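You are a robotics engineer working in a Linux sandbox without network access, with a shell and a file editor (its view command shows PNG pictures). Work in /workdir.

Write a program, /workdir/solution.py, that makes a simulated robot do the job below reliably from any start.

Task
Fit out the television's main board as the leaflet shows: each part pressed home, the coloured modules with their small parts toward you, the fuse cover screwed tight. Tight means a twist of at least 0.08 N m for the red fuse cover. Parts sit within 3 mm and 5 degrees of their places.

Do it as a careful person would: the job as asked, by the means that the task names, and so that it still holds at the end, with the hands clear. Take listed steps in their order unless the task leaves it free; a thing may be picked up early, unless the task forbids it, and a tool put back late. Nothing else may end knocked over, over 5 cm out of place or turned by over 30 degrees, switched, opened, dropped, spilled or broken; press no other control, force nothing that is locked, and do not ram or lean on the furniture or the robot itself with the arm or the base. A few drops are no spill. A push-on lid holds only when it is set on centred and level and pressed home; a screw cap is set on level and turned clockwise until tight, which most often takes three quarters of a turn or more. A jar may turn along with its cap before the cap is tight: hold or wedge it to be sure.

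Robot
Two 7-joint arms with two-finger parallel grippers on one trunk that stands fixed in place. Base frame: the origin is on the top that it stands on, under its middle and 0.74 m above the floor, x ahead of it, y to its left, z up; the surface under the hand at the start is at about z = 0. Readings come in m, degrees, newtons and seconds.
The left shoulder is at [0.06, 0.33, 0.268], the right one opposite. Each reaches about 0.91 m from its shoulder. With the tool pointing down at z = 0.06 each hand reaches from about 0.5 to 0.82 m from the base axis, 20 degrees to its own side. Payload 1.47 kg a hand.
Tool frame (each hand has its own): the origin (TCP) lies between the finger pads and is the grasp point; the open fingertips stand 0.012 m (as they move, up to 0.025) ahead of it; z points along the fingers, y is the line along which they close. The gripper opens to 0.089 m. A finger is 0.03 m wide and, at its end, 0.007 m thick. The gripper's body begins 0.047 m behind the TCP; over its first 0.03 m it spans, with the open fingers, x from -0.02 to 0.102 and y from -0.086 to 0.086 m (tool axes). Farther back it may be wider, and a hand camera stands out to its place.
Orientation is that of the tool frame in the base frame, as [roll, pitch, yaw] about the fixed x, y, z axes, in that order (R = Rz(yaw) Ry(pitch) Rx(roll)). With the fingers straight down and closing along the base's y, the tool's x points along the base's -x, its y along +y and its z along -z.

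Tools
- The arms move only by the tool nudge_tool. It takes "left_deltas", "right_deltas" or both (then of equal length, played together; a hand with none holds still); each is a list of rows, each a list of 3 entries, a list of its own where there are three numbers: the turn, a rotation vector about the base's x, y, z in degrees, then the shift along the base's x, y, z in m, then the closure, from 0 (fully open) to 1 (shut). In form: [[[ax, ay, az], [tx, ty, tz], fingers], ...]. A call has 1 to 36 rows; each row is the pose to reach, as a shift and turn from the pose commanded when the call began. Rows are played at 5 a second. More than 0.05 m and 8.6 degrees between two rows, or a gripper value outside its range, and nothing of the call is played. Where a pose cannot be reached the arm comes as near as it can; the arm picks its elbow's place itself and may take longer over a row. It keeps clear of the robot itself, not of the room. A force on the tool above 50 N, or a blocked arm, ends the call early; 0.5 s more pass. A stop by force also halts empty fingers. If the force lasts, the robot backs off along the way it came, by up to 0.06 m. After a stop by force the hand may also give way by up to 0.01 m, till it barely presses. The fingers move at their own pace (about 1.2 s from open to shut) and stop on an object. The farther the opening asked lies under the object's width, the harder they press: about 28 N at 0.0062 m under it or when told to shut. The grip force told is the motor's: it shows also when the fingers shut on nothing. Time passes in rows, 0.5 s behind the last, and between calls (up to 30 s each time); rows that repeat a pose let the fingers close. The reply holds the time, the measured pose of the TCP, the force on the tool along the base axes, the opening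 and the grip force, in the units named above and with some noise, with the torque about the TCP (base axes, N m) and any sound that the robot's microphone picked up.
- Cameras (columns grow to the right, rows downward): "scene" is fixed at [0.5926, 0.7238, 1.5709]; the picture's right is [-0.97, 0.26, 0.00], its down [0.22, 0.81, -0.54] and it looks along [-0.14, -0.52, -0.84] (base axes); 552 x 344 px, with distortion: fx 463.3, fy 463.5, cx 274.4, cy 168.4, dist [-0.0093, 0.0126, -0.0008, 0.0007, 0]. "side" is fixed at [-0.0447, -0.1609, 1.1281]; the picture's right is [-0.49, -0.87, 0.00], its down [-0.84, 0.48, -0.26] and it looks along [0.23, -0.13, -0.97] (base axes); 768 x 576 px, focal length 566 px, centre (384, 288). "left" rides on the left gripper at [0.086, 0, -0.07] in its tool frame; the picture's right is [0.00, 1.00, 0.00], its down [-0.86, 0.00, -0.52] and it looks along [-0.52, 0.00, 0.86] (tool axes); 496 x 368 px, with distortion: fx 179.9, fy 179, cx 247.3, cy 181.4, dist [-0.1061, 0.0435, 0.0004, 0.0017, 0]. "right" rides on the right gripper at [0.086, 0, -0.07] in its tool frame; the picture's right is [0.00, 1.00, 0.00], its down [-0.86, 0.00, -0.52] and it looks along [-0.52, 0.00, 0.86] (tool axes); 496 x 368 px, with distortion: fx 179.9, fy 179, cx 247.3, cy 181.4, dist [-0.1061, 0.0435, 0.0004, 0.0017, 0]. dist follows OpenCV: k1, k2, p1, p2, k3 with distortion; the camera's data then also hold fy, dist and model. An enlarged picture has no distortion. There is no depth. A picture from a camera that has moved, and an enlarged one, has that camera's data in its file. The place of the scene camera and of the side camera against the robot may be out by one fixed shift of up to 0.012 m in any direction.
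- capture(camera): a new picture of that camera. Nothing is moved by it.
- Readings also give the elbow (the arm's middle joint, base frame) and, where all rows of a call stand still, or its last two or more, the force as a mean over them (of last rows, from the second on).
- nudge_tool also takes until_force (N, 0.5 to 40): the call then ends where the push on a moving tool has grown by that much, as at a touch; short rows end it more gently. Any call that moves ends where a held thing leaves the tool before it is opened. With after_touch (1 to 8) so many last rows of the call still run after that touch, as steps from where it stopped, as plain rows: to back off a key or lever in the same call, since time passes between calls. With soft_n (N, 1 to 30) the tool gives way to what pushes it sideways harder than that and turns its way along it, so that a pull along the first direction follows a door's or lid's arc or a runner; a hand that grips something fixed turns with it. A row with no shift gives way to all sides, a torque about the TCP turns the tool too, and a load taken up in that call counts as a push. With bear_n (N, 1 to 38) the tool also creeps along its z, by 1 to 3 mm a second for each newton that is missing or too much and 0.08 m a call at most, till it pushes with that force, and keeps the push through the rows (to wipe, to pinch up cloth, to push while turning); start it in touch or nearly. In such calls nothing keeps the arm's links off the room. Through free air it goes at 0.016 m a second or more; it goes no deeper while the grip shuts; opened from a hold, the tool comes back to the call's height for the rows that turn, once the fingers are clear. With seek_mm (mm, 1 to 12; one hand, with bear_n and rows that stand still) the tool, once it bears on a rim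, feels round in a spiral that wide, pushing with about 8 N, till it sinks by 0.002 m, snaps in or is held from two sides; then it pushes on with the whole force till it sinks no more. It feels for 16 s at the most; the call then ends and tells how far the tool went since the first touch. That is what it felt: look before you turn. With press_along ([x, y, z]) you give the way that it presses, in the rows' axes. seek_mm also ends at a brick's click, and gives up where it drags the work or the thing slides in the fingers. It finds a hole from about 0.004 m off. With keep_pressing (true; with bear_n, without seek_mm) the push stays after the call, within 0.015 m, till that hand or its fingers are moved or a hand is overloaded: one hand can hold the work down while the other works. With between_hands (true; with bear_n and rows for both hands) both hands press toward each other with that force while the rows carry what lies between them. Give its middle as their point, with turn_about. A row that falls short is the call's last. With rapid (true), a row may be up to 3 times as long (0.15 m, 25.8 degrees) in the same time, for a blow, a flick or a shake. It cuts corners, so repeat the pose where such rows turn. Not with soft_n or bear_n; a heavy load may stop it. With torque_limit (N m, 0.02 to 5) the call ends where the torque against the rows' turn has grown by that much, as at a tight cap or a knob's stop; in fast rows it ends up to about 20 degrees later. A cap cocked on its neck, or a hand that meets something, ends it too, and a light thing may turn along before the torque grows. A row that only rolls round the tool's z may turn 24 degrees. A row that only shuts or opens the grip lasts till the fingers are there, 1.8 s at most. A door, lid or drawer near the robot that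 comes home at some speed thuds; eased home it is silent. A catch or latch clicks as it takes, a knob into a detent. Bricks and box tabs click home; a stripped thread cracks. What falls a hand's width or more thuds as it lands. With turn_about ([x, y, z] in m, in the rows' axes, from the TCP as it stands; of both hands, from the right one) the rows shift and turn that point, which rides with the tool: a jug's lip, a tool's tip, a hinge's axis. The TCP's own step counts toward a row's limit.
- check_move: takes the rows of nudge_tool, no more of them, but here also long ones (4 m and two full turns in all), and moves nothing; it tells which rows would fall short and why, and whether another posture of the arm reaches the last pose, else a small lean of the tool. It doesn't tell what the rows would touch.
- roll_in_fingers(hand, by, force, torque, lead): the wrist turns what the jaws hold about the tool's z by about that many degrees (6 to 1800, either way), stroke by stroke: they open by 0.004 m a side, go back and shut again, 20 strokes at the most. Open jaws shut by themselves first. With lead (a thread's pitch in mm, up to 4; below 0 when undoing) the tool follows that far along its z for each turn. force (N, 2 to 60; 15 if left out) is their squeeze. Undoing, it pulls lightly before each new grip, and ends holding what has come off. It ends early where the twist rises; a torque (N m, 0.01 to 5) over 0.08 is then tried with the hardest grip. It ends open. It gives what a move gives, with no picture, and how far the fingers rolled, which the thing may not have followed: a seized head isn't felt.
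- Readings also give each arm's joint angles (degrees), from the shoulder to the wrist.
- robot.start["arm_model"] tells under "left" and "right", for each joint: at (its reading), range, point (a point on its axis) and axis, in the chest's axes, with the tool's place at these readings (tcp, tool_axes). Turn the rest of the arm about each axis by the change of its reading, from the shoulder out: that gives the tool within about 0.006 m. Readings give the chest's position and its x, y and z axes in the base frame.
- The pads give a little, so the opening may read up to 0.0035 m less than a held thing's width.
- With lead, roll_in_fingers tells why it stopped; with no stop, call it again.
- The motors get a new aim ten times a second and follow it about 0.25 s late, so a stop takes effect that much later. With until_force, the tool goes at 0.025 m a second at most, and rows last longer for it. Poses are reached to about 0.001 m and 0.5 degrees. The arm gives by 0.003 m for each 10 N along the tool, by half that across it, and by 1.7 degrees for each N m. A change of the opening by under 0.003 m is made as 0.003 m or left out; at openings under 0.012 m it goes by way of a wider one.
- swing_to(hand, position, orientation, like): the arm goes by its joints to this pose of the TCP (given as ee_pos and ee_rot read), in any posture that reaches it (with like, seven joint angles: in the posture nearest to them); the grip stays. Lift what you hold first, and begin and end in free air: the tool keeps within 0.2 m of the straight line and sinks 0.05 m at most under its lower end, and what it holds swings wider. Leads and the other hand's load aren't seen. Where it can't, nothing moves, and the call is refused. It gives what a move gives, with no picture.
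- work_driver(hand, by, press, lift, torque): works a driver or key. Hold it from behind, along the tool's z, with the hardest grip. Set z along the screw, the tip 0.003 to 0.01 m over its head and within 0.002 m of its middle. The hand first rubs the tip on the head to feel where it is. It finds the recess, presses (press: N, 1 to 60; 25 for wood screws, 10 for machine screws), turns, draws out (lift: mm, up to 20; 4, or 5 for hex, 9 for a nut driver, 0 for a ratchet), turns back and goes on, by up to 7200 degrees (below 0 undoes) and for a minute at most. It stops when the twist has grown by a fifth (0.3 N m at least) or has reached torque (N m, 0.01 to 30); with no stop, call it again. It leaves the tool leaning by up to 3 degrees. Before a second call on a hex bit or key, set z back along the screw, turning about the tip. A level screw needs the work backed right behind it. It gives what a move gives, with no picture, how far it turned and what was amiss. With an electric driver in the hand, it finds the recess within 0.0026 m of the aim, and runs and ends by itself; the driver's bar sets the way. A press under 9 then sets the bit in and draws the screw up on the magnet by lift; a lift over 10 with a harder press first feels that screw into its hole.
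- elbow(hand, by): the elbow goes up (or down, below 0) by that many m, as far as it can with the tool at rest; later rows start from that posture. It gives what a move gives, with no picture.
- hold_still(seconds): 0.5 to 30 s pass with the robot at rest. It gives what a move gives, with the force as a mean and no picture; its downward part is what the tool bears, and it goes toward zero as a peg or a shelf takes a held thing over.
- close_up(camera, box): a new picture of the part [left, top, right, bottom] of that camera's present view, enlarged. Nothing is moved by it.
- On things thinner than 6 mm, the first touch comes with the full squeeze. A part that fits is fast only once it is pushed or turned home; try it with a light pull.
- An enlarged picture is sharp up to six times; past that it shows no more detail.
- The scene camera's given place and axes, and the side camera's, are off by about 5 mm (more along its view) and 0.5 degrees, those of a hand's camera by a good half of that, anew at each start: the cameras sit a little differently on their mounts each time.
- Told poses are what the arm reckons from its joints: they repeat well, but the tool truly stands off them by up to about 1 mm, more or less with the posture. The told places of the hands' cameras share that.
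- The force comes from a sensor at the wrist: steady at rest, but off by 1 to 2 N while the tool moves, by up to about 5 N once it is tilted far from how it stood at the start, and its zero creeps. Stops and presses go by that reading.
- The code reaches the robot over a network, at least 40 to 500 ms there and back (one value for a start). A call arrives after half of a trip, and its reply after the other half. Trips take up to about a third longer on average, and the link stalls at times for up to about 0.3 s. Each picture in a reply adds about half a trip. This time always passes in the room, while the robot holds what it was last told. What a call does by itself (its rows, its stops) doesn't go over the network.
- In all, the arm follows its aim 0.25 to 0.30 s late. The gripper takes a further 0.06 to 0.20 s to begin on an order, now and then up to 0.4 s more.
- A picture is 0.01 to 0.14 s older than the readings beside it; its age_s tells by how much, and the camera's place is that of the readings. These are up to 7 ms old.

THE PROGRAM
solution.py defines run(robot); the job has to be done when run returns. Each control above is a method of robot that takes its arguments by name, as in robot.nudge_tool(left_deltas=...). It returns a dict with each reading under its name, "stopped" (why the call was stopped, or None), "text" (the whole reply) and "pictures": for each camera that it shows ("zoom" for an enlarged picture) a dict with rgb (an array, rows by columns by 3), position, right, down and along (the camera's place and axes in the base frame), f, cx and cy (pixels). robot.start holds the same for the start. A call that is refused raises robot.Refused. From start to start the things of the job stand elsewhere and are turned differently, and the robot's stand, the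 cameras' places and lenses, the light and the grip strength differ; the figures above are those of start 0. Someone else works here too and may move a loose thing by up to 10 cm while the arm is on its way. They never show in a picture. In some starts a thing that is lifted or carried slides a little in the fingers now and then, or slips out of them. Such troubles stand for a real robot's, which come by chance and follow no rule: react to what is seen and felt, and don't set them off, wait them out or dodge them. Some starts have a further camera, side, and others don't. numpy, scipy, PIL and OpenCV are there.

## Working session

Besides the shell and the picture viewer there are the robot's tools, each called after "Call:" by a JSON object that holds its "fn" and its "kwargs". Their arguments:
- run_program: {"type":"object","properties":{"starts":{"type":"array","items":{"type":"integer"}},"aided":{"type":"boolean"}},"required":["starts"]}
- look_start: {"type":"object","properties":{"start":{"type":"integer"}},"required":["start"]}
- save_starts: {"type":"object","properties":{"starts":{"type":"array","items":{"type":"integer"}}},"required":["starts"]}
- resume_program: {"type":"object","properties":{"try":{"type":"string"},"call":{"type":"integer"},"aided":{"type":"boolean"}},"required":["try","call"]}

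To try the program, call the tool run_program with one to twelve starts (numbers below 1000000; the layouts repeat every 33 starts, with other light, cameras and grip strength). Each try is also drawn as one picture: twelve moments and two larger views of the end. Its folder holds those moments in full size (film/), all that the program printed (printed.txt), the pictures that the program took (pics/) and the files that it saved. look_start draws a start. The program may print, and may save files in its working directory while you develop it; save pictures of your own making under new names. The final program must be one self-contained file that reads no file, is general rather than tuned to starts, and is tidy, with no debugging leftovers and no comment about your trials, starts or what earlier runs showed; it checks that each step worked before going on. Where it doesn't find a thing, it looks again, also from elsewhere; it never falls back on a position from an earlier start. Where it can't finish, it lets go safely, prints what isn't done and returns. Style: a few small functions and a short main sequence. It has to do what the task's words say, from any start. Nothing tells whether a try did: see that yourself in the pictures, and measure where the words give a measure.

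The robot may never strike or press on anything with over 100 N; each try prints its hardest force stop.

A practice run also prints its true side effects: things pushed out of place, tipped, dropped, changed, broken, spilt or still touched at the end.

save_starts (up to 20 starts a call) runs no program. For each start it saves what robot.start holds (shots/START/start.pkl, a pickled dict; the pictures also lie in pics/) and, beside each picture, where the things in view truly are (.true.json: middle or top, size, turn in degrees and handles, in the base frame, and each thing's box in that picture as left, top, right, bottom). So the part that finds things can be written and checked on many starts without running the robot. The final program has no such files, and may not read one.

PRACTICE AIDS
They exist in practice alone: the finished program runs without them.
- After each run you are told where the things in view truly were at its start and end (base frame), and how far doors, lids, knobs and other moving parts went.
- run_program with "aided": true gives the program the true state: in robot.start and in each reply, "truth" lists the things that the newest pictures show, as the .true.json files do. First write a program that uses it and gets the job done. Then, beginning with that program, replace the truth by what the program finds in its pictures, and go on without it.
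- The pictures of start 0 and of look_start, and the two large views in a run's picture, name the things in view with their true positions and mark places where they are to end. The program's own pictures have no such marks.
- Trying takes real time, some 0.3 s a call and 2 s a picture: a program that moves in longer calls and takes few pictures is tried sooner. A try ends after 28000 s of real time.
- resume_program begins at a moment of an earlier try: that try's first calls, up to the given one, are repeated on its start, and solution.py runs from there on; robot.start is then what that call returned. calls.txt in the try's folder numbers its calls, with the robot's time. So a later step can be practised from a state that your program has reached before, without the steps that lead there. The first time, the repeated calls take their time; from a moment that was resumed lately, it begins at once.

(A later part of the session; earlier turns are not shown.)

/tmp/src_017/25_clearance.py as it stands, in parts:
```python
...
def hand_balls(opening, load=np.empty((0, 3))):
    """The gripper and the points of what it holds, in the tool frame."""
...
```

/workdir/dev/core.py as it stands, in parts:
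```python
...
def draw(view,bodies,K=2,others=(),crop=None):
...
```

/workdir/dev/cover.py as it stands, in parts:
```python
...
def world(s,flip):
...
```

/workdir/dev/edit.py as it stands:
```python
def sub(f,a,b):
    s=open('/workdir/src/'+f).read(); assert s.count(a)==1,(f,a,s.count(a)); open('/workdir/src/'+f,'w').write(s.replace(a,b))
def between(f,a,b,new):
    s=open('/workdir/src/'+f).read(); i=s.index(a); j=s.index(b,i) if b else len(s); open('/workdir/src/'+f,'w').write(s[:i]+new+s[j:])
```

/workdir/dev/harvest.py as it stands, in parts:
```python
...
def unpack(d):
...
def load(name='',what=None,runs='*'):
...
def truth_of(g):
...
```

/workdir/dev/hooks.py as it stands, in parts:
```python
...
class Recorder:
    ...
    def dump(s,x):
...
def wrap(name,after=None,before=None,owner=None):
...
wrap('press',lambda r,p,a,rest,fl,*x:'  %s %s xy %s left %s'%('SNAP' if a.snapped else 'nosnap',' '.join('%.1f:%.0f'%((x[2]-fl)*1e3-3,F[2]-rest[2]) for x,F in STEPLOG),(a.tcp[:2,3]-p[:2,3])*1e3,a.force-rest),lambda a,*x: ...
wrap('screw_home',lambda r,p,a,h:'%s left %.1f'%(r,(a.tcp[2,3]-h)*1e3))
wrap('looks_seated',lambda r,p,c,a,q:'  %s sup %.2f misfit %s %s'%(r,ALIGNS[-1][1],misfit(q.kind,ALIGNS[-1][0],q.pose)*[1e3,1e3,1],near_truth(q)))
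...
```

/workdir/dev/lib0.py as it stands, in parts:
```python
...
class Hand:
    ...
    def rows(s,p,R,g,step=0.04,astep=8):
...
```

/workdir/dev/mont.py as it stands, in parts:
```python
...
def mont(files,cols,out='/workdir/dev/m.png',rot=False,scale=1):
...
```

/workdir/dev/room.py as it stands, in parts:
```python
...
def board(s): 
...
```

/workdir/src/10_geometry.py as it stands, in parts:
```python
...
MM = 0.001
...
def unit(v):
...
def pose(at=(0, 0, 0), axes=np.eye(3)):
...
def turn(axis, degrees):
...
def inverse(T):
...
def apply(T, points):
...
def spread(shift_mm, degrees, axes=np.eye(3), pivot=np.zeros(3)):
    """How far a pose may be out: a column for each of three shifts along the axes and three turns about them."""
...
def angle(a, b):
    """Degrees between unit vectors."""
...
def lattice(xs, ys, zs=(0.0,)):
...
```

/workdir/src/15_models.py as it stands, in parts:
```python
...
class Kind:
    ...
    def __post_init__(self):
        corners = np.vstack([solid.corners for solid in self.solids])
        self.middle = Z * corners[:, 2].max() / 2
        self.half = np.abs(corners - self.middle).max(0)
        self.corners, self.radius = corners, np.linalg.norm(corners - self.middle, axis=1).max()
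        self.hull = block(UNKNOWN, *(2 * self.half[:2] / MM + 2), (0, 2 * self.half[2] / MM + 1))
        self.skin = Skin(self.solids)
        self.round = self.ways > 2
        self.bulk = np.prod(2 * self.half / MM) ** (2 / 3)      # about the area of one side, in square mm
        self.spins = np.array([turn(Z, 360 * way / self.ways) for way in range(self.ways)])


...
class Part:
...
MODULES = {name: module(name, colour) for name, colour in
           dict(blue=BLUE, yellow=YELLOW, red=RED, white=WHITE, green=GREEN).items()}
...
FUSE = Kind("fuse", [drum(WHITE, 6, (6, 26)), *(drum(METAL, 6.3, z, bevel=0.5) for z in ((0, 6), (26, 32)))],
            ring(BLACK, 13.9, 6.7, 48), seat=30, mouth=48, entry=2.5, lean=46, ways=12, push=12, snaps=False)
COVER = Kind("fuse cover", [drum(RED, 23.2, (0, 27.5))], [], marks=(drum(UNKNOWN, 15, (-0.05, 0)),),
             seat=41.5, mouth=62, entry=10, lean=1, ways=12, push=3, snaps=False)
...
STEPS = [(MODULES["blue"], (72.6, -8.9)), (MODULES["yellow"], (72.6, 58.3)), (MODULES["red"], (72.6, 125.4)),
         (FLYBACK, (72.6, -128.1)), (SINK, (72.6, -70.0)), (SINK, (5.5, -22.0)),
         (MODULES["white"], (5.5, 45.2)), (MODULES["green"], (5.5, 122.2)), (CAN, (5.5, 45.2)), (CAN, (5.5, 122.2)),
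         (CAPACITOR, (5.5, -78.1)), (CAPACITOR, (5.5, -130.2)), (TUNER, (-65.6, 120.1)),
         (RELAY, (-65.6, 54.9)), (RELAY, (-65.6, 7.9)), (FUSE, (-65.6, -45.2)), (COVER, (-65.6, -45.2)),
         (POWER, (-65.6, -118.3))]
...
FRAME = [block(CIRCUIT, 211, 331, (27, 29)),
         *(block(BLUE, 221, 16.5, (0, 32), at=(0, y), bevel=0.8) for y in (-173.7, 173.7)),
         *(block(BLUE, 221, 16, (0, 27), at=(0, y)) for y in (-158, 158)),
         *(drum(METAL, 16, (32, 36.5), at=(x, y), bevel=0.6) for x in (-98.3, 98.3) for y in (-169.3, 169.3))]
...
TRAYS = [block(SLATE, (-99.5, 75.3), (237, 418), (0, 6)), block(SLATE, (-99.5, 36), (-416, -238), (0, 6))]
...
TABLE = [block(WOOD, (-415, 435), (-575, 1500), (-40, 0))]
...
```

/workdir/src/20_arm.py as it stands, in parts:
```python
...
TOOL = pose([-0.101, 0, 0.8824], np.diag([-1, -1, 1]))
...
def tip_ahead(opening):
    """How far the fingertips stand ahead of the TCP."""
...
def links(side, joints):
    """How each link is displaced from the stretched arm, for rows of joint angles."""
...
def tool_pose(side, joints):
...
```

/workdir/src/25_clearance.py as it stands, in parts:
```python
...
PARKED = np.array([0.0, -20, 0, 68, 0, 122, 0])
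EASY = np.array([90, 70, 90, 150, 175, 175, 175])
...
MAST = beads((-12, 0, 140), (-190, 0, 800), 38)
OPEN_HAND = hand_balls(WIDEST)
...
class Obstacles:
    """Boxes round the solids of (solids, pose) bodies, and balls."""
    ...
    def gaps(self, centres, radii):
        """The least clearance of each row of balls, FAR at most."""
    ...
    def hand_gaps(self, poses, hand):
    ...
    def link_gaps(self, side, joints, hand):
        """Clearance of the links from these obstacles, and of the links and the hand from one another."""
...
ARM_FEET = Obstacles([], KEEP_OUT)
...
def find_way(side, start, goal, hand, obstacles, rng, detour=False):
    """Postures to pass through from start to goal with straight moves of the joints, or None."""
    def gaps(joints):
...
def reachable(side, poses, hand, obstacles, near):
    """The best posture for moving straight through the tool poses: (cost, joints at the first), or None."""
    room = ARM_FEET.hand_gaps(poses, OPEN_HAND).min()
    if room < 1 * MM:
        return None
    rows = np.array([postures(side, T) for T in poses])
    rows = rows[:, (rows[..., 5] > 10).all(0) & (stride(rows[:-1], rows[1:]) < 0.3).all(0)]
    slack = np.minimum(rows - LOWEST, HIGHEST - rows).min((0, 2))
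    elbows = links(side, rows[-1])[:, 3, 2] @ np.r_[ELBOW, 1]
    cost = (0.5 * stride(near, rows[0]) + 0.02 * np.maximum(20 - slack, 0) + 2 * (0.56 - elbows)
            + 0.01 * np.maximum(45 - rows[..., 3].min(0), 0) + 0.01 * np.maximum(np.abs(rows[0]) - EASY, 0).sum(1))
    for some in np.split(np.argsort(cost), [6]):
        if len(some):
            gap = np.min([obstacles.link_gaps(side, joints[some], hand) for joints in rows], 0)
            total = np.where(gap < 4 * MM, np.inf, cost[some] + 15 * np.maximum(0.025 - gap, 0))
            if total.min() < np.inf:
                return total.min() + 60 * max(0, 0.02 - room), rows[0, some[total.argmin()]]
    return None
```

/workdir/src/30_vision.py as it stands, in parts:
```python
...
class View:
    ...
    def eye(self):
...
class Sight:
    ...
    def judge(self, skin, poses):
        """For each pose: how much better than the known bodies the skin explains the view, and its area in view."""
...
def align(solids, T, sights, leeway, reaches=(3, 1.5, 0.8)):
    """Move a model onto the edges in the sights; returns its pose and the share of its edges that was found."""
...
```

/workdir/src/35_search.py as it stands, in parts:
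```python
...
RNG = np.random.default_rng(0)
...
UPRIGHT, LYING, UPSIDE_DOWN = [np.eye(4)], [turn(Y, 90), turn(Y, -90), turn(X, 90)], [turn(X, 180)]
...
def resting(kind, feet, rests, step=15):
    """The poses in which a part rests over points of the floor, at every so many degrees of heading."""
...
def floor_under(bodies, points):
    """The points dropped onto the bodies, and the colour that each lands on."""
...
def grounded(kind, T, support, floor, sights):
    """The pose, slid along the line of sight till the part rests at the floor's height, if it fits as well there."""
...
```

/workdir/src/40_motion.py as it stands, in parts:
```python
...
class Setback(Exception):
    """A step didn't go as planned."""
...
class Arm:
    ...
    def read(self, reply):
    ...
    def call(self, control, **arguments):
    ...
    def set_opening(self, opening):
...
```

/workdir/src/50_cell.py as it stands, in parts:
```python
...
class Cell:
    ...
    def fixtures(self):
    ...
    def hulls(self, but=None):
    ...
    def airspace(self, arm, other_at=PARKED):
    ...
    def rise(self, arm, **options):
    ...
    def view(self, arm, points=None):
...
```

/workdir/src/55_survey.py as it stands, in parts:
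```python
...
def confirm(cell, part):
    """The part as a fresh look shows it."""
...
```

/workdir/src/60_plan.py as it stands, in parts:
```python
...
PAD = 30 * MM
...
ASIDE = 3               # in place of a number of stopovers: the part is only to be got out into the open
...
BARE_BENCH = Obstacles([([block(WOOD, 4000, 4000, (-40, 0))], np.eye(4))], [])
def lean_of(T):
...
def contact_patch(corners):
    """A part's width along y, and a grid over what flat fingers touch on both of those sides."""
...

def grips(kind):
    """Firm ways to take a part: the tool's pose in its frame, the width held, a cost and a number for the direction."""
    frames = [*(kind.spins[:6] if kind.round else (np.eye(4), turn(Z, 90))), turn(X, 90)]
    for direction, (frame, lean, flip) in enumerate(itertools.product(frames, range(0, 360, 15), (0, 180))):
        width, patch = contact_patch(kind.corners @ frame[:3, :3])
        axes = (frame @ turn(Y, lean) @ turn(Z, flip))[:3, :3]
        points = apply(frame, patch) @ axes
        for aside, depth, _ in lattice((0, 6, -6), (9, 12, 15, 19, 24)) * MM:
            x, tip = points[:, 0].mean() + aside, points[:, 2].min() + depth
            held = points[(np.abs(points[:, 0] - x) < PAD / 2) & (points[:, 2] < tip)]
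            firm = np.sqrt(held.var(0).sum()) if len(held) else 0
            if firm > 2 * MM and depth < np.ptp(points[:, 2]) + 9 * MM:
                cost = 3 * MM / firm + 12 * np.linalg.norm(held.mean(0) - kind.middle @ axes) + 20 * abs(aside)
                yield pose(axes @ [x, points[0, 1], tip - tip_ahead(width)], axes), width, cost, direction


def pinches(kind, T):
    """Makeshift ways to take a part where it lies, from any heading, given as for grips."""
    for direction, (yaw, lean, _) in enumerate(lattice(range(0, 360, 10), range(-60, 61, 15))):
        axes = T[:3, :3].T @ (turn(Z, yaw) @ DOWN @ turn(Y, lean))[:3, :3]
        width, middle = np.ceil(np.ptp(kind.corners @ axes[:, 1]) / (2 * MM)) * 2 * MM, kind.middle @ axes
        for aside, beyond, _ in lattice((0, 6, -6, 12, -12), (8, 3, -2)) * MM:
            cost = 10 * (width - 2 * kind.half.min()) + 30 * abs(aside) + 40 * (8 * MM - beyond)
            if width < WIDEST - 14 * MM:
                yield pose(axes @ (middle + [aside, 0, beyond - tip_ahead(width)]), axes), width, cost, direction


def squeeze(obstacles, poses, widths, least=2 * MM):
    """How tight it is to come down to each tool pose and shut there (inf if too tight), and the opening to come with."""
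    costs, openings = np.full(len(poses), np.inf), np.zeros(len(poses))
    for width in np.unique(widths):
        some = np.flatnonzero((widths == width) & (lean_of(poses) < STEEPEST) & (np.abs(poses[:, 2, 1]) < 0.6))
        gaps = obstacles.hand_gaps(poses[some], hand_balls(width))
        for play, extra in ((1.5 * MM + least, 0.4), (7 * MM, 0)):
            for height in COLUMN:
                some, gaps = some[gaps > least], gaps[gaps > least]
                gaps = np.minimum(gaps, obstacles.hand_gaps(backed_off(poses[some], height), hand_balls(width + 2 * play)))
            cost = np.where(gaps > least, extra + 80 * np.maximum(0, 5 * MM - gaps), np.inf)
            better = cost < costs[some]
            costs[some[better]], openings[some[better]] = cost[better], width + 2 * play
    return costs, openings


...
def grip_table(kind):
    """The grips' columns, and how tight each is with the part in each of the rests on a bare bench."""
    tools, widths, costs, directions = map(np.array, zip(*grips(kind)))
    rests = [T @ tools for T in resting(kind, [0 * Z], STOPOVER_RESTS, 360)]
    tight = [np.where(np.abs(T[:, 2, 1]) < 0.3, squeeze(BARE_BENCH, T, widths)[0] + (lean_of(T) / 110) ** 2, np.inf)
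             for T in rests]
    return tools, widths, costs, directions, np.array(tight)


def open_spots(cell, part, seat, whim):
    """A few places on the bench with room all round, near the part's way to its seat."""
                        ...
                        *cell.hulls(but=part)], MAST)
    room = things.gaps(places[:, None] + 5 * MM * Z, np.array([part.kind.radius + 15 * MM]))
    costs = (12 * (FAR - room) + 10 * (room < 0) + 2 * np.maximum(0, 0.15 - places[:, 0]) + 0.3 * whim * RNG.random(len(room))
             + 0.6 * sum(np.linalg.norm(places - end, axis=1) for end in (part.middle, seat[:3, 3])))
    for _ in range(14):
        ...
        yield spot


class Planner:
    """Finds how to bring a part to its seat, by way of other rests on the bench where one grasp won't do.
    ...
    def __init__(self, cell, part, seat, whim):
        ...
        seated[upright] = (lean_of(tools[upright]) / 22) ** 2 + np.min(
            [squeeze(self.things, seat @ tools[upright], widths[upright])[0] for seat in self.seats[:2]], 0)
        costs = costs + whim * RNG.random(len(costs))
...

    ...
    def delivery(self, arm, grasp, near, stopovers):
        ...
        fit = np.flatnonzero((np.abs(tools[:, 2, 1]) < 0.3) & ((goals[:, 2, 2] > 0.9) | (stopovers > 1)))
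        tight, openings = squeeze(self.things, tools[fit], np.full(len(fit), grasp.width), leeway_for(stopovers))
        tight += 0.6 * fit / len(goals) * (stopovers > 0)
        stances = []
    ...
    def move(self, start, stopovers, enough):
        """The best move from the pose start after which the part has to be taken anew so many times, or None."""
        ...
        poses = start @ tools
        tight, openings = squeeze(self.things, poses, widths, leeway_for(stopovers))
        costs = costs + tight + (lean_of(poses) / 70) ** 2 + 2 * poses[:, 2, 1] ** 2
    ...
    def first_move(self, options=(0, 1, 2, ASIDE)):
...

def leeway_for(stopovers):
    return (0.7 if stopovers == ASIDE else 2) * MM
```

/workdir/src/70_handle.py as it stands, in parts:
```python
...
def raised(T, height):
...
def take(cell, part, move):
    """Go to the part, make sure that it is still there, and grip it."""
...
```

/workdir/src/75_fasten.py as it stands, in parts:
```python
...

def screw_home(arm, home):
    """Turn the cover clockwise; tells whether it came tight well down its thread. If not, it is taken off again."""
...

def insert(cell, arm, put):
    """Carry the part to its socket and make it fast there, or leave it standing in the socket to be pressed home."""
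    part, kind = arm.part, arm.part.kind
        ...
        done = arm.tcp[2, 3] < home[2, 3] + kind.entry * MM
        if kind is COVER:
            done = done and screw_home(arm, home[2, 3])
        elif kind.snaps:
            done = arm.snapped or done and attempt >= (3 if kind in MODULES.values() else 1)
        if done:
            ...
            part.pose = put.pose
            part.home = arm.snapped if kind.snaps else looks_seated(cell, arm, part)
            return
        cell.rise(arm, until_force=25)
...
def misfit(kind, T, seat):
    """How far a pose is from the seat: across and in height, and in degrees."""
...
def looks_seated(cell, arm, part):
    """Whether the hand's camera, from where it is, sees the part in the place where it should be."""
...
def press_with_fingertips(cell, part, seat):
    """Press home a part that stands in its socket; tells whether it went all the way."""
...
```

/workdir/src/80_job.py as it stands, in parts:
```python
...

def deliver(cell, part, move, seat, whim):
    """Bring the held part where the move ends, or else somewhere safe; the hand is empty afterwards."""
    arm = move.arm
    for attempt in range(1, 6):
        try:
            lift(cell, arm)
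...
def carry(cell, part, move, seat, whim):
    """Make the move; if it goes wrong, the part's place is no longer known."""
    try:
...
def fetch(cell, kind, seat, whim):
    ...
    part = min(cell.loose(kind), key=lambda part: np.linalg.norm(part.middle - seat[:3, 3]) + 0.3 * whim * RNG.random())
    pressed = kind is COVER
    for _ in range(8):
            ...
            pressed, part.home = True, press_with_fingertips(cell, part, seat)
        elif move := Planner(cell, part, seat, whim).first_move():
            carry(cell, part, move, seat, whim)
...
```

```bash
cd /workdir && export OMP_NUM_THREADS=1 OPENBLAS_NUM_THREADS=1 && cat > dev/t43.py <<'E'
from harvest import *
ims=[]
for g in load('fuse','free','023_start339'):
    if g['call'] not in (1596,1634,1787,3502,3590,4177): continue
    ss=[unpack(d) for d in g['sights']]; t=truth_of(g); T=g['pose']
    print(g['call'],'eyes',[((s.view.eye-T[:3,3])*1e3).round() for s in ss],'angle %.0f'%angle(*[unit(s.view.eye-T[:3,3]) for s in ss[:2]]),'floor',g['feet'][0][2],'at',T[:3,3]*1e3,t and t['centre'])
    T0,s0=align(FUSE.solids,T,ss,spread(1,1)); T1,s1=grounded(FUSE,T0,0,g['feet'][0][2],ss); print('  ',s0,s1,T1[:3,3]*1e3,judge(FUSE.skin,np.array([T0,T1]),ss))
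    for s in ss:
        im=draw(s.view,[(FUSE.solids,T1)],K=3,crop=60); f=260/max(im.shape); ims.append(cv2.resize(im,None,fx=f,fy=f,interpolation=cv2.INTER_AREA))
mont(ims,6)
E
python3 dev/t43.py
```

```text
1596 eyes [array([-32., 151., 243.]), array([-14., -73., 218.])] angle 50 floor 0.0058957327746469446 at [ 187.14 -330.79   -0.9 ] [0.187, -0.325, 0.022]
   0.47098491634496475 0.39593987721739027 [ 186.1  -325.96    5.71] [[251.34 257.03]
 [174.58 210.01]]
1634 eyes [array([-31., 150., 242.]), array([-14., -74., 215.])] angle 51 floor 0.005897636114454485 at [ 187.54 -331.38   -0.81] [0.187, -0.325, 0.022]
   0.4807482471261727 0.40779125875799255 [ 186.62 -326.62    5.84] [[281.93 326.69]
 [188.3  210.38]]
1787 eyes [array([-24., 114., 195.]), array([  96., -121.,  242.])] angle 61 floor -0.00035352044373837543 at [  88.54 -140.96    0.03] [0.087, -0.138, 0.016]
   0.36584348379487097 0.5201369158096806 [  86.35 -139.53    0.79] [[-192.07  -70.31]
 [ 290.33  290.79]]
3502 eyes [array([-24., 114., 195.]), array([  96., -121.,  243.])] angle 62 floor -0.0003564862732758911 at [  86.67 -138.57   -0.37] [0.087, -0.138, 0.016]
   0.5362751574172496 0.5318107262887403 [  85.98 -138.64    0.89] [[-144.84 -141.41]
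 [ 303.57  303.61]]
3590 eyes [array([-26., 116., 161.]), array([ -22., -118.,  161.])] angle 71 floor -0.0011478834064320154 at [469.91 323.87  31.34] None
   0.0762343699653383 0.06275531823440686 [470.11 323.93  31.07] [[254.44 275.65]
 [226.01 222.92]]
4177 eyes [array([-24., 130., 178.]), array([-25., -98., 179.])] angle 64 floor -0.000562823015570757 at [449.41 -86.28   2.55] None
   0.22225465563707644 0.2083784666774084 [449.69 -85.08   2.54] [[220.19 230.18]
 [445.71 445.39]]
```

View /workdir/dev/m.png

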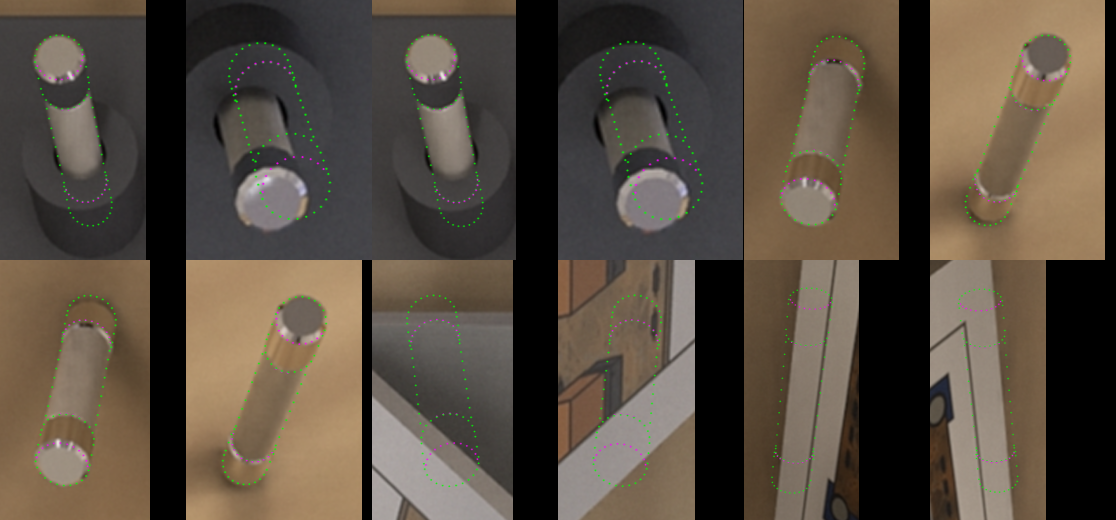

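```bash
cd /workdir/dev && cat > /tmp/e.py <<'E'
from edit import *
between('75_fasten.py','def screw_home','def insert','')
sub('75_fasten.py','''or leave it standing in the socket to be pressed home."""''','''or leave it standing there to be pressed or screwed home."""''')
sub('75_fasten.py','''        if kind is COVER:
            done = done and screw_home(arm, home[2, 3])
        elif kind.snaps:
''','''        if kind.snaps:
''')
sub('75_fasten.py','''            part.home = arm.snapped if kind.snaps else looks_seated(cell, arm, part)
''','''            part.home = arm.snapped if kind.snaps else kind is not COVER and looks_seated(cell, arm, part)
''')
open('/workdir/src/75_fasten.py','a').write('''

def tighten(cell, part, seat):
    """Screw down the cover that stands on its holder; tells whether it came tight in its place."""
    part.pose = raised(seat, part.pose[2, 3] - seat[2, 3])
    if not (move := Planner(cell, part, seat, 0).first_move([0])):
        raise Setback(f"the {part.kind.name} can't be got at")
    take(cell, part, move)
    arm = move.arm
    arm.part, part.pose = None, seat
    with suppress(Setback):
        for _ in range(3):
            arm.call("roll_in_fingers", hand=arm.side, by=1500, force=20, torque=0.14, lead=2)
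            if arm.stopped:
                break
    tight = "torque asked for" in (arm.stopped or "")
    arm.set_opening(move.take.opening)
    cell.rise(arm)
    return tight and looks_seated(cell, arm, part)
''')
sub('80_job.py','''        deliver(cell, part, move, seat, whim)
    except Setback:
''','''        deliver(cell, part, move, seat, whim)
    except NoWay:
        pass
    except Setback:
''')
sub('80_job.py','''"""Make the move; if it goes wrong, the part's place is no longer known."""''','''"""Make the move, unless there is no way to the part; if it goes wrong, the part's place is no longer known."""''')
between('80_job.py','    pressed = kind is COVER','        elif move :=','''    pressed = False
    for _ in range(8):
        part = confirm(cell, part)
        in_socket = (misfit(kind, part.pose, seat) < [4 * MM, (kind.mouth - kind.seat + 1.5) * MM, 10]).all()
        if in_socket and kind is COVER:
            part.home = tighten(cell, part, seat)
        elif in_socket and not pressed:
            pressed, part.home = True, press_with_fingertips(cell, part, seat)
''')
sub('25_clearance.py','''            + 0.01 * np.maximum(45 - rows[..., 3].min(0), 0) + 0.01 * np.maximum(np.abs(rows[0]) - EASY, 0).sum(1))
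''','''            + 0.01 * np.maximum(45 - rows[..., 3].min(0), 0) + 0.01 * np.maximum(np.abs(rows[0]) - EASY, 0).sum(1)
            + 0.2 * np.maximum(rows[..., 3].max(0) - 170, 0))
''')
sub('60_plan.py','''2 * np.maximum(0, 0.15 - places[:, 0])''','''15 * np.maximum(0, 0.17 - places[:, 0])''')
sub('../dev/hooks.py','''wrap('screw_home',lambda r,p,a,h:'%s left %.1f'%(r,(a.tcp[2,3]-h)*1e3))''','''wrap('tighten',lambda r,p,*a:'RESULT fuse cover %s'%r)''')
E
PYTHONPATH=. python3 /tmp/e.py; cd ..; cat > dev/ways.py <<'E'
"""Planner and way finder on the layouts, with the parts where they start or dropped at random: ways.py [d] starts"""
from cover import *
def way(cell,arm,a,b,hand):
    air=cell.airspace(arm)
    for attempt in range(6):
        w=find_way(arm.side,a,b,hand,air,RNG,attempt>1)
        if w: return attempt
    FAILS.append((arm.side,a,b,hand,air)); return None
def test(s):
    global FAILS; FAILS=[]; cell=world(s,0); line=''; t0=time.time(); rng=np.random.default_rng(s)
    for kind,at in STEPS:
        seat=cell.board@pose(np.r_[at,kind.seat]*MM); part=next((p for p in cell.parts if p.kind is kind and not p.home),None)
        if part is None: part=Part(kind,seat,True); cell.parts.append(part); continue
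        if 'd' in sys.argv:
            things=Obstacles(cell.fixtures()+cell.hulls(but=part),MAST)
            for _ in range(200):
                f=rng.random(); p=(part.middle*f+seat[:3,3]*(1-f)+rng.normal(size=3)*.05)*[1,1,0]
                foot=floor_under([(TABLE+TRAYS+FRAME,cell.board)],p[None])[0]
                Ts=resting(kind,foot,LYING[:2] if rng.random()<.8 or kind in (FUSE,*MODULES.values()) else UPRIGHT+UPSIDE_DOWN+LYING[2:],5); T=Ts[rng.integers(len(Ts))]
                if things.gaps(apply(pose(1*MM*Z)@T,kind.skin.points)[None],np.zeros(len(kind.skin.points)))[0]>0: part.pose=T; break
        where=(part.middle*1e3).round().astype(int).tolist(); rel=(apply(inverse(cell.board),part.middle)*1e3).round().astype(int).tolist(); trail=''
        for a in cell.arms: a.barred.clear()
        for rounds in range(8):
            m=Planner(cell,part,seat,0.3*(rounds//4)).first_move()
            if m is None: trail+='N'; break
            arm=m.arm
            if way(cell,arm,PARKED,m.take.joints,OPEN_HAND) is None: trail+='t'; arm.barred.append(tool_pose(arm.side,m.take.joints)); continue
            hand=hand_balls(m.grasp.width,apply(inverse(m.grasp.tool),kind.skin.points[::5]))
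            if way(cell,arm,m.take.joints,m.put.joints,hand) is None: trail+='p'; arm.barred.append(tool_pose(arm.side,m.put.joints)); continue
            trail+=str(m.stopovers); part.pose=m.put.pose
            if not m.stopovers: break
        if trail not in('0','10','210'): line+='\n     %s %s %s %s'%(kind.name,where,rel,trail)
        part.pose,part.home=seat,True
    print(s,'%.0fs'%(time.time()-t0),line,flush=True); return FAILS
if __name__=='__main__':
    from multiprocessing import Pool
    S=[int(a) for a in sys.argv[1:] if a.isdigit()] or range(33)
    pickle.dump(sum(Pool(2).map(test,S,1),[]),open('/tmp/fails%s.pkl'%('d'*('d' in sys.argv)),'wb'))
E
export OMP_NUM_THREADS=1 OPENBLAS_NUM_THREADS=1; timeout 570 python3 dev/ways.py
```

```text
0 33s 
1 54s 
     capacitor [294, -601, 12] [-66, -461, 12] ppt210
     relay [229, -278, 9] [-131, -138, 9] 310
2 31s 
3 28s 
4 32s 
5 27s 
6 26s 
7 24s 
8 30s 
9 31s 
10 33s 
11 27s 
12 25s 
     relay [200, -392, 9] [-110, -202, 9] 310
13 27s 
14 27s 
15 30s 
16 34s 
17 30s 
18 24s 
19 27s 
20 24s 
21 25s 
23 24s 
22 46s 
     relay [131, -457, 9] [-179, -367, 9] tt210
24 27s 
25 24s 
26 27s 
     relay [243, -113, 9] [-117, -73, 9] 310
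27 25s 
28 27s 
29 29s 
30 28s 
31 27s 
32 36s 
```

```bash
cd /workdir; export OMP_NUM_THREADS=1 OPENBLAS_NUM_THREADS=1; cat > dev/t44.py <<'E'
from core import *
np.set_printoptions(precision=0)
for side,a,b,hand,air in pickle.load(open(sys.argv[1],'rb')):
    line=np.linspace(a,b,21); tools=links(side,line)[:,7]@TOOL
    print(side,a,b,tools[0,:3,3]*1e3,tools[-1,:3,3]*1e3)
    print('   links',air.link_gaps(side,line,hand)*1e3,'\n   hand ',air.hand_gaps(tools,hand)*1e3,'\n   feet ',ARM_FEET.hand_gaps(tools,OPEN_HAND)*1e3)
E
python3 dev/t44.py /tmp/fails.pkl; timeout 540 python3 dev/ways.py d 0 1 2 3 4 5 9 12 13 14 21 22 26 30
```

```text
right [ -22.  -92. -116.  176. -120.   30.    4.] [ -2. -59. -62. 154. -25.  87.  60.] [ 274. -590.  142.] [ 170. -480.  154.]
   links [ 6. 16. 26. 37. 40. 40. 40. 40. 40. 40. 40. 40. 40. 37. 34. 32. 30. 29. 29. 31. 33.] 
   hand  [ 15.  -5. -24. -41. -47. -47. -47. -47. -47. -47. -47. -47. -47. -47. -47. -47. -43. -30. -16.  -1.  15.] 
   feet  [40. 40. 40. 40. 40. 40. 40. 40. 40. 40. 40. 40. 40. 40. 40. 40. 40. 40. 40. 40. 40.]
right [ -22.  -92. -116.  176. -120.   30.    4.] [ 15. -55. -64. 150. -29.  93.  44.] [ 274. -590.  142.] [ 180. -477.  154.]
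   links [ 6. 16. 27. 39. 40. 40. 40. 40. 40. 39. 32. 26. 21. 16. 13. 11. 10. 11. 13. 17. 23.] 
   hand  [ 15.  -9. -31. -47. -47. -47. -47. -47. -47. -47. -47. -47. -47. -47. -47. -47. -47. -35. -20.  -3.  15.] 
   feet  [40. 40. 40. 40. 40. 40. 40. 40. 40. 40. 40. 40. 40. 40. 40. 40. 40. 40. 40. 40. 40.]
right [  0. -20.   0.  68.   0. 122.   0.] [ -22.  -92. -116.  176. -120.   30.    4.] [ 330. -330.  618.] [ 274. -590.  142.]
   links [ 40.  40.  40.  40.  40.  40.  21. -13. -39. -57. -68. -71. -67. -56. -39. -17.  10.  40.  40.  26.   6.] 
   hand  [ 40.  40.  40.  40.  40.  -5. -54. -85. -84. -85. -94. -97. -93. -84. -82. -86. -65. -46. -38. -13.  28.] 
   feet  [40. 40. 40. 40. 40. 40. 40. 40. 40. 40. 40. 40. 40. 40. 40. 40. 40. 40. 40. 40. 40.]
right [  0. -20.   0.  68.   0. 122.   0.] [ -25.   72. -102.  156.   47.  133.  152.] [ 330. -330.  618.] [ 104. -466.  141.]
   links [  40.   40.   40.   40.   40.    7.  -29.  -59.  -87. -114. -110. -115. -115. -114. -106. -102.  -74.  -43.  -14.   17.    7.] 
   hand  [ 40.  40.  40.  40.  40.  40.  40.  35.  12.  -5. -16. -22. -21. -16.  -5.   9.  25.  27.  27.  27.  26.] 
   feet  [40. 40. 40. 40. 40. 40. 40. 40. 40. 40. 40. 40. 40. 40. 40. 40. 40. 40. 33. 23. 11.]
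right [  0. -20.   0.  68.   0. 122.   0.] [ -11.   84. -117.  162.   49.  135.  -20.] [ 330. -330.  618.] [ 110. -464.  146.]
   links [  40.   40.   40.   40.   40.    5.  -28.  -56.  -81. -106. -108. -102. -101. -110. -104.  -82.  -54.  -23.   12.    5.   -1.] 
   hand  [ 40.  40.  40.  40.  40.  40.  40.  40.  20.   5.  -4.  -7.  -5.  -9. -11.  -9.  -6.  -1.   5.  12.  18.] 
   feet  [40. 40. 40. 40. 40. 40. 40. 40. 40. 40. 40. 40. 40. 40. 40. 40. 40. 34. 26. 15.  9.]
0 107s 
     blue module [357, -78, 6] [47, 212, 6] 33333333
     yellow module [441, -195, 6] [131, 95, 6] N
     green module [415, -45, 6] [105, 245, 6] 33333333
     fuse [188, -518, 3] [-122, -228, 3] 33333333
1 161s 
     blue module [471, -102, 6] [111, 38, 6] 33333333
     yellow module [420, 74, 6] [60, 214, 6] 33333333
     red module [380, 98, 12] [20, 238, 12] 33333333
     green module [461, 72, 6] [101, 212, 6] 33333333
     relay [238, -214, 9] [-122, -74, 9] 310
     fuse [294, -289, 32] [-66, -149, 32] 33333333
2 168s 
     blue module [466, 136, 6] [106, 76, 6] N
     yellow module [481, 94, 6] [121, 34, 6] 33333333
     red module [465, 167, 35] [105, 107, 35] 33333333
     white module [463, 452, 6] [103, 392, 6] 33333333
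     green module [510, 296, 6] [150, 236, 6] 33333333
     shield can [484, 43, 13] [124, -17, 13] N
     fuse [301, -286, 9] [-59, -346, 9] 33333333
3 134s 
     blue module [482, -382, 6] [122, -42, 6] 33333333
     yellow module [466, -337, 6] [106, 3, 6] N
     red module [394, -127, 6] [34, 213, 6] 33333333
     flyback transformer [565, -644, 23] [205, -304, 23] 310
     heat sink [623, -616, 17] [263, -276, 17] N
     heat sink [242, -367, 9] [-118, -27, 9] 310
     white module [370, -103, 12] [10, 237, 12] 33333333
     green module [460, -167, 43] [100, 173, 43] N
5 95s 
     blue module [481, 282, 6] [121, 372, 6] 33333333
     relay [249, -96, 9] [-111, -6, 9] 3210
     fuse [308, -120, 32] [-52, -30, 32] 33333333
4 182s 
     blue module [370, 273, 6] [60, 213, 6] 33333333
     yellow module [261, 269, 6] [-49, 209, 6] 33333333
     red module [412, 186, 35] [102, 126, 35] 33333333
     white module [152, 337, 6] [-158, 277, 6] 33333333
     green module [397, 275, 6] [87, 215, 6] 33333333
```

```bash
cd /workdir/dev && cat > /tmp/e.py <<'E'
from edit import *
between('60_plan.py','def grips(kind)','def pinches','''def grips(kind):
    """Firm ways to take a part: the tool's pose in its frame, the width held, a cost and a number for the direction."""
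    frames = [*(kind.spins[:6] if kind.round else (np.eye(4), turn(Z, 90))), turn(X, 90)]
    for direction, (frame, lean, flip) in enumerate(itertools.product(frames, range(0, 360, 15), (0, 180))):
        width, patch = contact_patch(kind.corners @ frame[:3, :3])
        axes = (frame @ turn(Y, lean) @ turn(Z, flip))[:3, :3]
        points = apply(frame, patch) @ axes
        places = [(points[:, 0].mean() + aside, points[:, 2].min() + depth)
                  for aside, depth, _ in lattice((0, 6, -6), (9, 12, 15, 19, 24)) * MM]
        if kind.thin and frame is frames[0]:
            places += corner_places(kind, patch, axes)
        for x, tip in places:
            held = points[(np.abs(points[:, 0] - x) < PAD / 2) & (points[:, 2] < tip)]
            firm = np.sqrt(held.var(0).sum()) if len(held) else 0
            if firm > (1.5 if kind.thin else 2) * MM and tip < points[:, 2].max() + 9 * MM:
                cost = 3 * MM / firm + 12 * np.linalg.norm(held.mean(0) - kind.middle @ axes)
                cost += 20 * abs(x - points[:, 0].mean())
                yield pose(axes @ [x, points[0, 1], tip - tip_ahead(width)], axes), width, cost, direction


def corner_places(kind, patch, axes):
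    """Where the fingers' ends are, along the tool's x and z, when a corner of them all but meets the bench.

    That is how a thin part that lies flat is taken.
    """
    down = X * np.sign(axes[0, 2])
    corners = lattice([down[0] * (kind.half[0] - 1.1 * MM)], [0], np.unique(patch[:, 2])) @ axes
    return [(x - np.sign(down @ axes[:, 0]) * (PAD + MM) / 2, tip) for x, _, tip in corners]


''')
sub('60_plan.py','def squeeze(obstacles, poses, widths, least=2 * MM):','def squeeze(obstacles, poses, widths, least):')
sub('60_plan.py','''    tight = [np.where(np.abs(T[:, 2, 1]) < 0.3, squeeze(BARE_BENCH, T, widths)[0] + (lean_of(T) / 110) ** 2, np.inf)
             for T in rests]
''','''    tight = [squeeze(BARE_BENCH, T, widths, leeway_for(kind, 1))[0] + (lean_of(T) / 110) ** 2
             + np.where(np.abs(T[:, 2, 1]) < 0.3, 0, np.inf) for T in rests]
''')
sub('60_plan.py','squeeze(self.things, seat @ tools[upright], widths[upright])[0]','squeeze(self.things, seat @ tools[upright], widths[upright], 2 * MM)[0]')
sub('60_plan.py','''        tight, openings = squeeze(self.things, tools[fit], np.full(len(fit), grasp.width), leeway_for(stopovers))
''','''        widths = np.full(len(fit), grasp.width)
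        tight, openings = squeeze(self.things, tools[fit], widths, leeway_for(self.kind, stopovers))
''')
sub('60_plan.py','poses, widths, leeway_for(stopovers))','poses, widths, leeway_for(self.kind, stopovers))')
between('60_plan.py','\n\ndef leeway_for',None,'')
sub('60_plan.py','def squeeze(obstacles','''def leeway_for(kind, stopovers):
    """The least clearance for the fingers."""
    return (0.7 if stopovers == ASIDE or kind.thin else 2) * MM


def squeeze(obstacles''')
sub('15_models.py','''        self.round = self.ways > 2
''','''        self.round, self.thin = self.ways > 2, self.half[0] < 7 * MM
''')
sub('15_models.py','lean=46','lean=61')
E
PYTHONPATH=. python3 /tmp/e.py; cd ..; python3 - <<'E'
import re
s=open('dev/ways.py').read()
s=s.replace("        if 'd' in sys.argv:","        if 't' in sys.argv and not kind.thin: part.pose,part.home=seat,True; continue\n        if 'd' in sys.argv:")
s=s.replace("part.pose=T; break","part.pose=T@(pose(Z*.038)@turn(Y,5*np.sign(T[2,0]))@pose(-Z*.038) if kind is not FUSE and kind.thin else np.eye(4)); break")
s=s.replace("trail+=str(m.stopovers);","trail+=str(m.stopovers)+('(%s%d/%d)'%(arm.side[0],lean_of(part.pose@m.grasp.tool),lean_of(m.put.pose@m.grasp.tool)) if V else '');")
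s=s.replace("            if not m.stopovers: break","            if not m.stopovers or trail.count('3')>2 and not V: break")
open('dev/ways.py','w').write(s)
E
export OMP_NUM_THREADS=1 OPENBLAS_NUM_THREADS=1; python3 - <<'E'
import sys; sys.path.insert(0,'dev')
from core import *
k=MODULES['red']
for r in LYING[:2]:
    T=resting(k,[0*Z],[r],360)[0]; T=T@pose(Z*.038)@turn(Y,5*np.sign(T[2,0]))@pose(-Z*.038); print([(apply(T,s.corners)[:,2].min()*1e3).round(1) for s in k.solids])
for k in (k,FUSE):
    t=time.time(); g=grip_table(k); print(k.name,len(g[0]),np.isfinite(g[4]).sum(1),(np.isfinite(g[4][0])&np.isfinite(g[4][1])).sum(),time.time()-t)
E
timeout 500 python3 dev/ways.py d t v 0 1 2 3 4 5
```

```text
[np.float64(0.0), np.float64(2.6), np.float64(0.2), np.float64(4.3)]
[np.float64(0.0), np.float64(2.6), np.float64(0.2), np.float64(2.6)]
red module 2344 [634 124 124] 24 0.3561277389526367
fuse 5166 [1226  226  226] 13 0.5560393333435059
0 12s 
     blue module [357, -78, 5] [47, 212, 5] 1(l24/60)0(r0/0)
     yellow module [441, -195, 5] [131, 95, 5] N
     red module [405, -122, 41] [95, 168, 41] 1(r24/60)0(r0/0)
     white module [286, -112, 37] [-24, 178, 37] 0(r69/15)
     green module [415, -45, 5] [105, 245, 5] 3(r0/0)1(r9/75)0(l0/0)
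     fuse [267, -596, 9] [-43, -306, 9] 2(r0/0)1(r30/59)0(r0/0)
1 15s 
     blue module [470, -102, 5] [110, 38, 5] 3(r0/0)1(l25/59)0(r0/0)
     yellow module [420, 74, 5] [60, 214, 5] 3(r0/0)2(r4/0)1(r29/60)0(r0/0)
     red module [380, 98, 11] [20, 238, 11] 1(r25/59)0(r0/0)
     white module [398, 36, 37] [38, 176, 37] 1(l10/75)0(r0/0)
     green module [461, 72, 5] [101, 212, 5] 3(l0/0)1(l9/75)0(l0/0)
     fuse [285, -603, 3] [-75, -463, 3] 0(r59/29)
3 9s 
     blue module [482, -382, 5] [122, -42, 5] 3(r0/0)1(l9/75)0(r0/0)
     yellow module [466, -337, 5] [106, 3, 5] N
     red module [394, -127, 5] [34, 213, 5] 3(l0/0)1(r9/75)0(r0/0)
     white module [370, -103, 11] [10, 237, 11] 2(r30/30)1(l14/75)0(r0/0)
     green module [460, -167, 41] [100, 173, 41] 2(r9/14)1(r14/75)0(r0/0)
2 14s 
     blue module [467, 136, 5] [107, 76, 5] 2(r19/14)1(l14/75)0(r0/0)
     yellow module [481, 94, 5] [121, 34, 5] 2(l4/0)1(r45/45)0(l0/0)
     red module [465, 167, 34] [105, 107, 34] 3(l14/14)1(l24/60)0(l0/0)
     white module [463, 452, 5] [103, 392, 5] 1(l24/60)0(l0/0)
     green module [510, 296, 5] [150, 236, 5] 1(l9/75)0(l0/0)
     fuse [297, -143, 3] [-63, -203, 3] 2(l0/0)1(l30/59)0(l0/0)
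4 9s 
     blue module [370, 273, 5] [60, 213, 5] 1(r24/60)0(r0/0)
     yellow module [261, 269, 5] [-49, 209, 5] 2(r9/14)1(r14/75)0(r0/0)
     red module [412, 186, 34] [102, 126, 34] 2(l30/30)1(l45/45)0(l0/0)
     white module [417, 416, 5] [107, 356, 5] 2(l19/14)1(l45/45)0(l0/0)
     green module [434, 309, 5] [124, 249, 5] 1(l39/45)0(l0/0)
5 10s 
     blue module [481, 282, 5] [121, 372, 5] 1(l39/45)0(l0/0)
     yellow module [379, 90, 37] [19, 180, 37] 1(l9/75)0(l0/0)
     red module [331, 79, 37] [-29, 169, 37] 1(r24/60)0(r0/0)
     white module [335, 78, 37] [-25, 168, 37] 1(l9/75)0(r0/0)
     green module [318, 76, 37] [-42, 166, 37] 0(r69/15)
     fuse [325, -350, 9] [-35, -260, 9] 2(r14/15)1(l29/60)0(r0/0)
```

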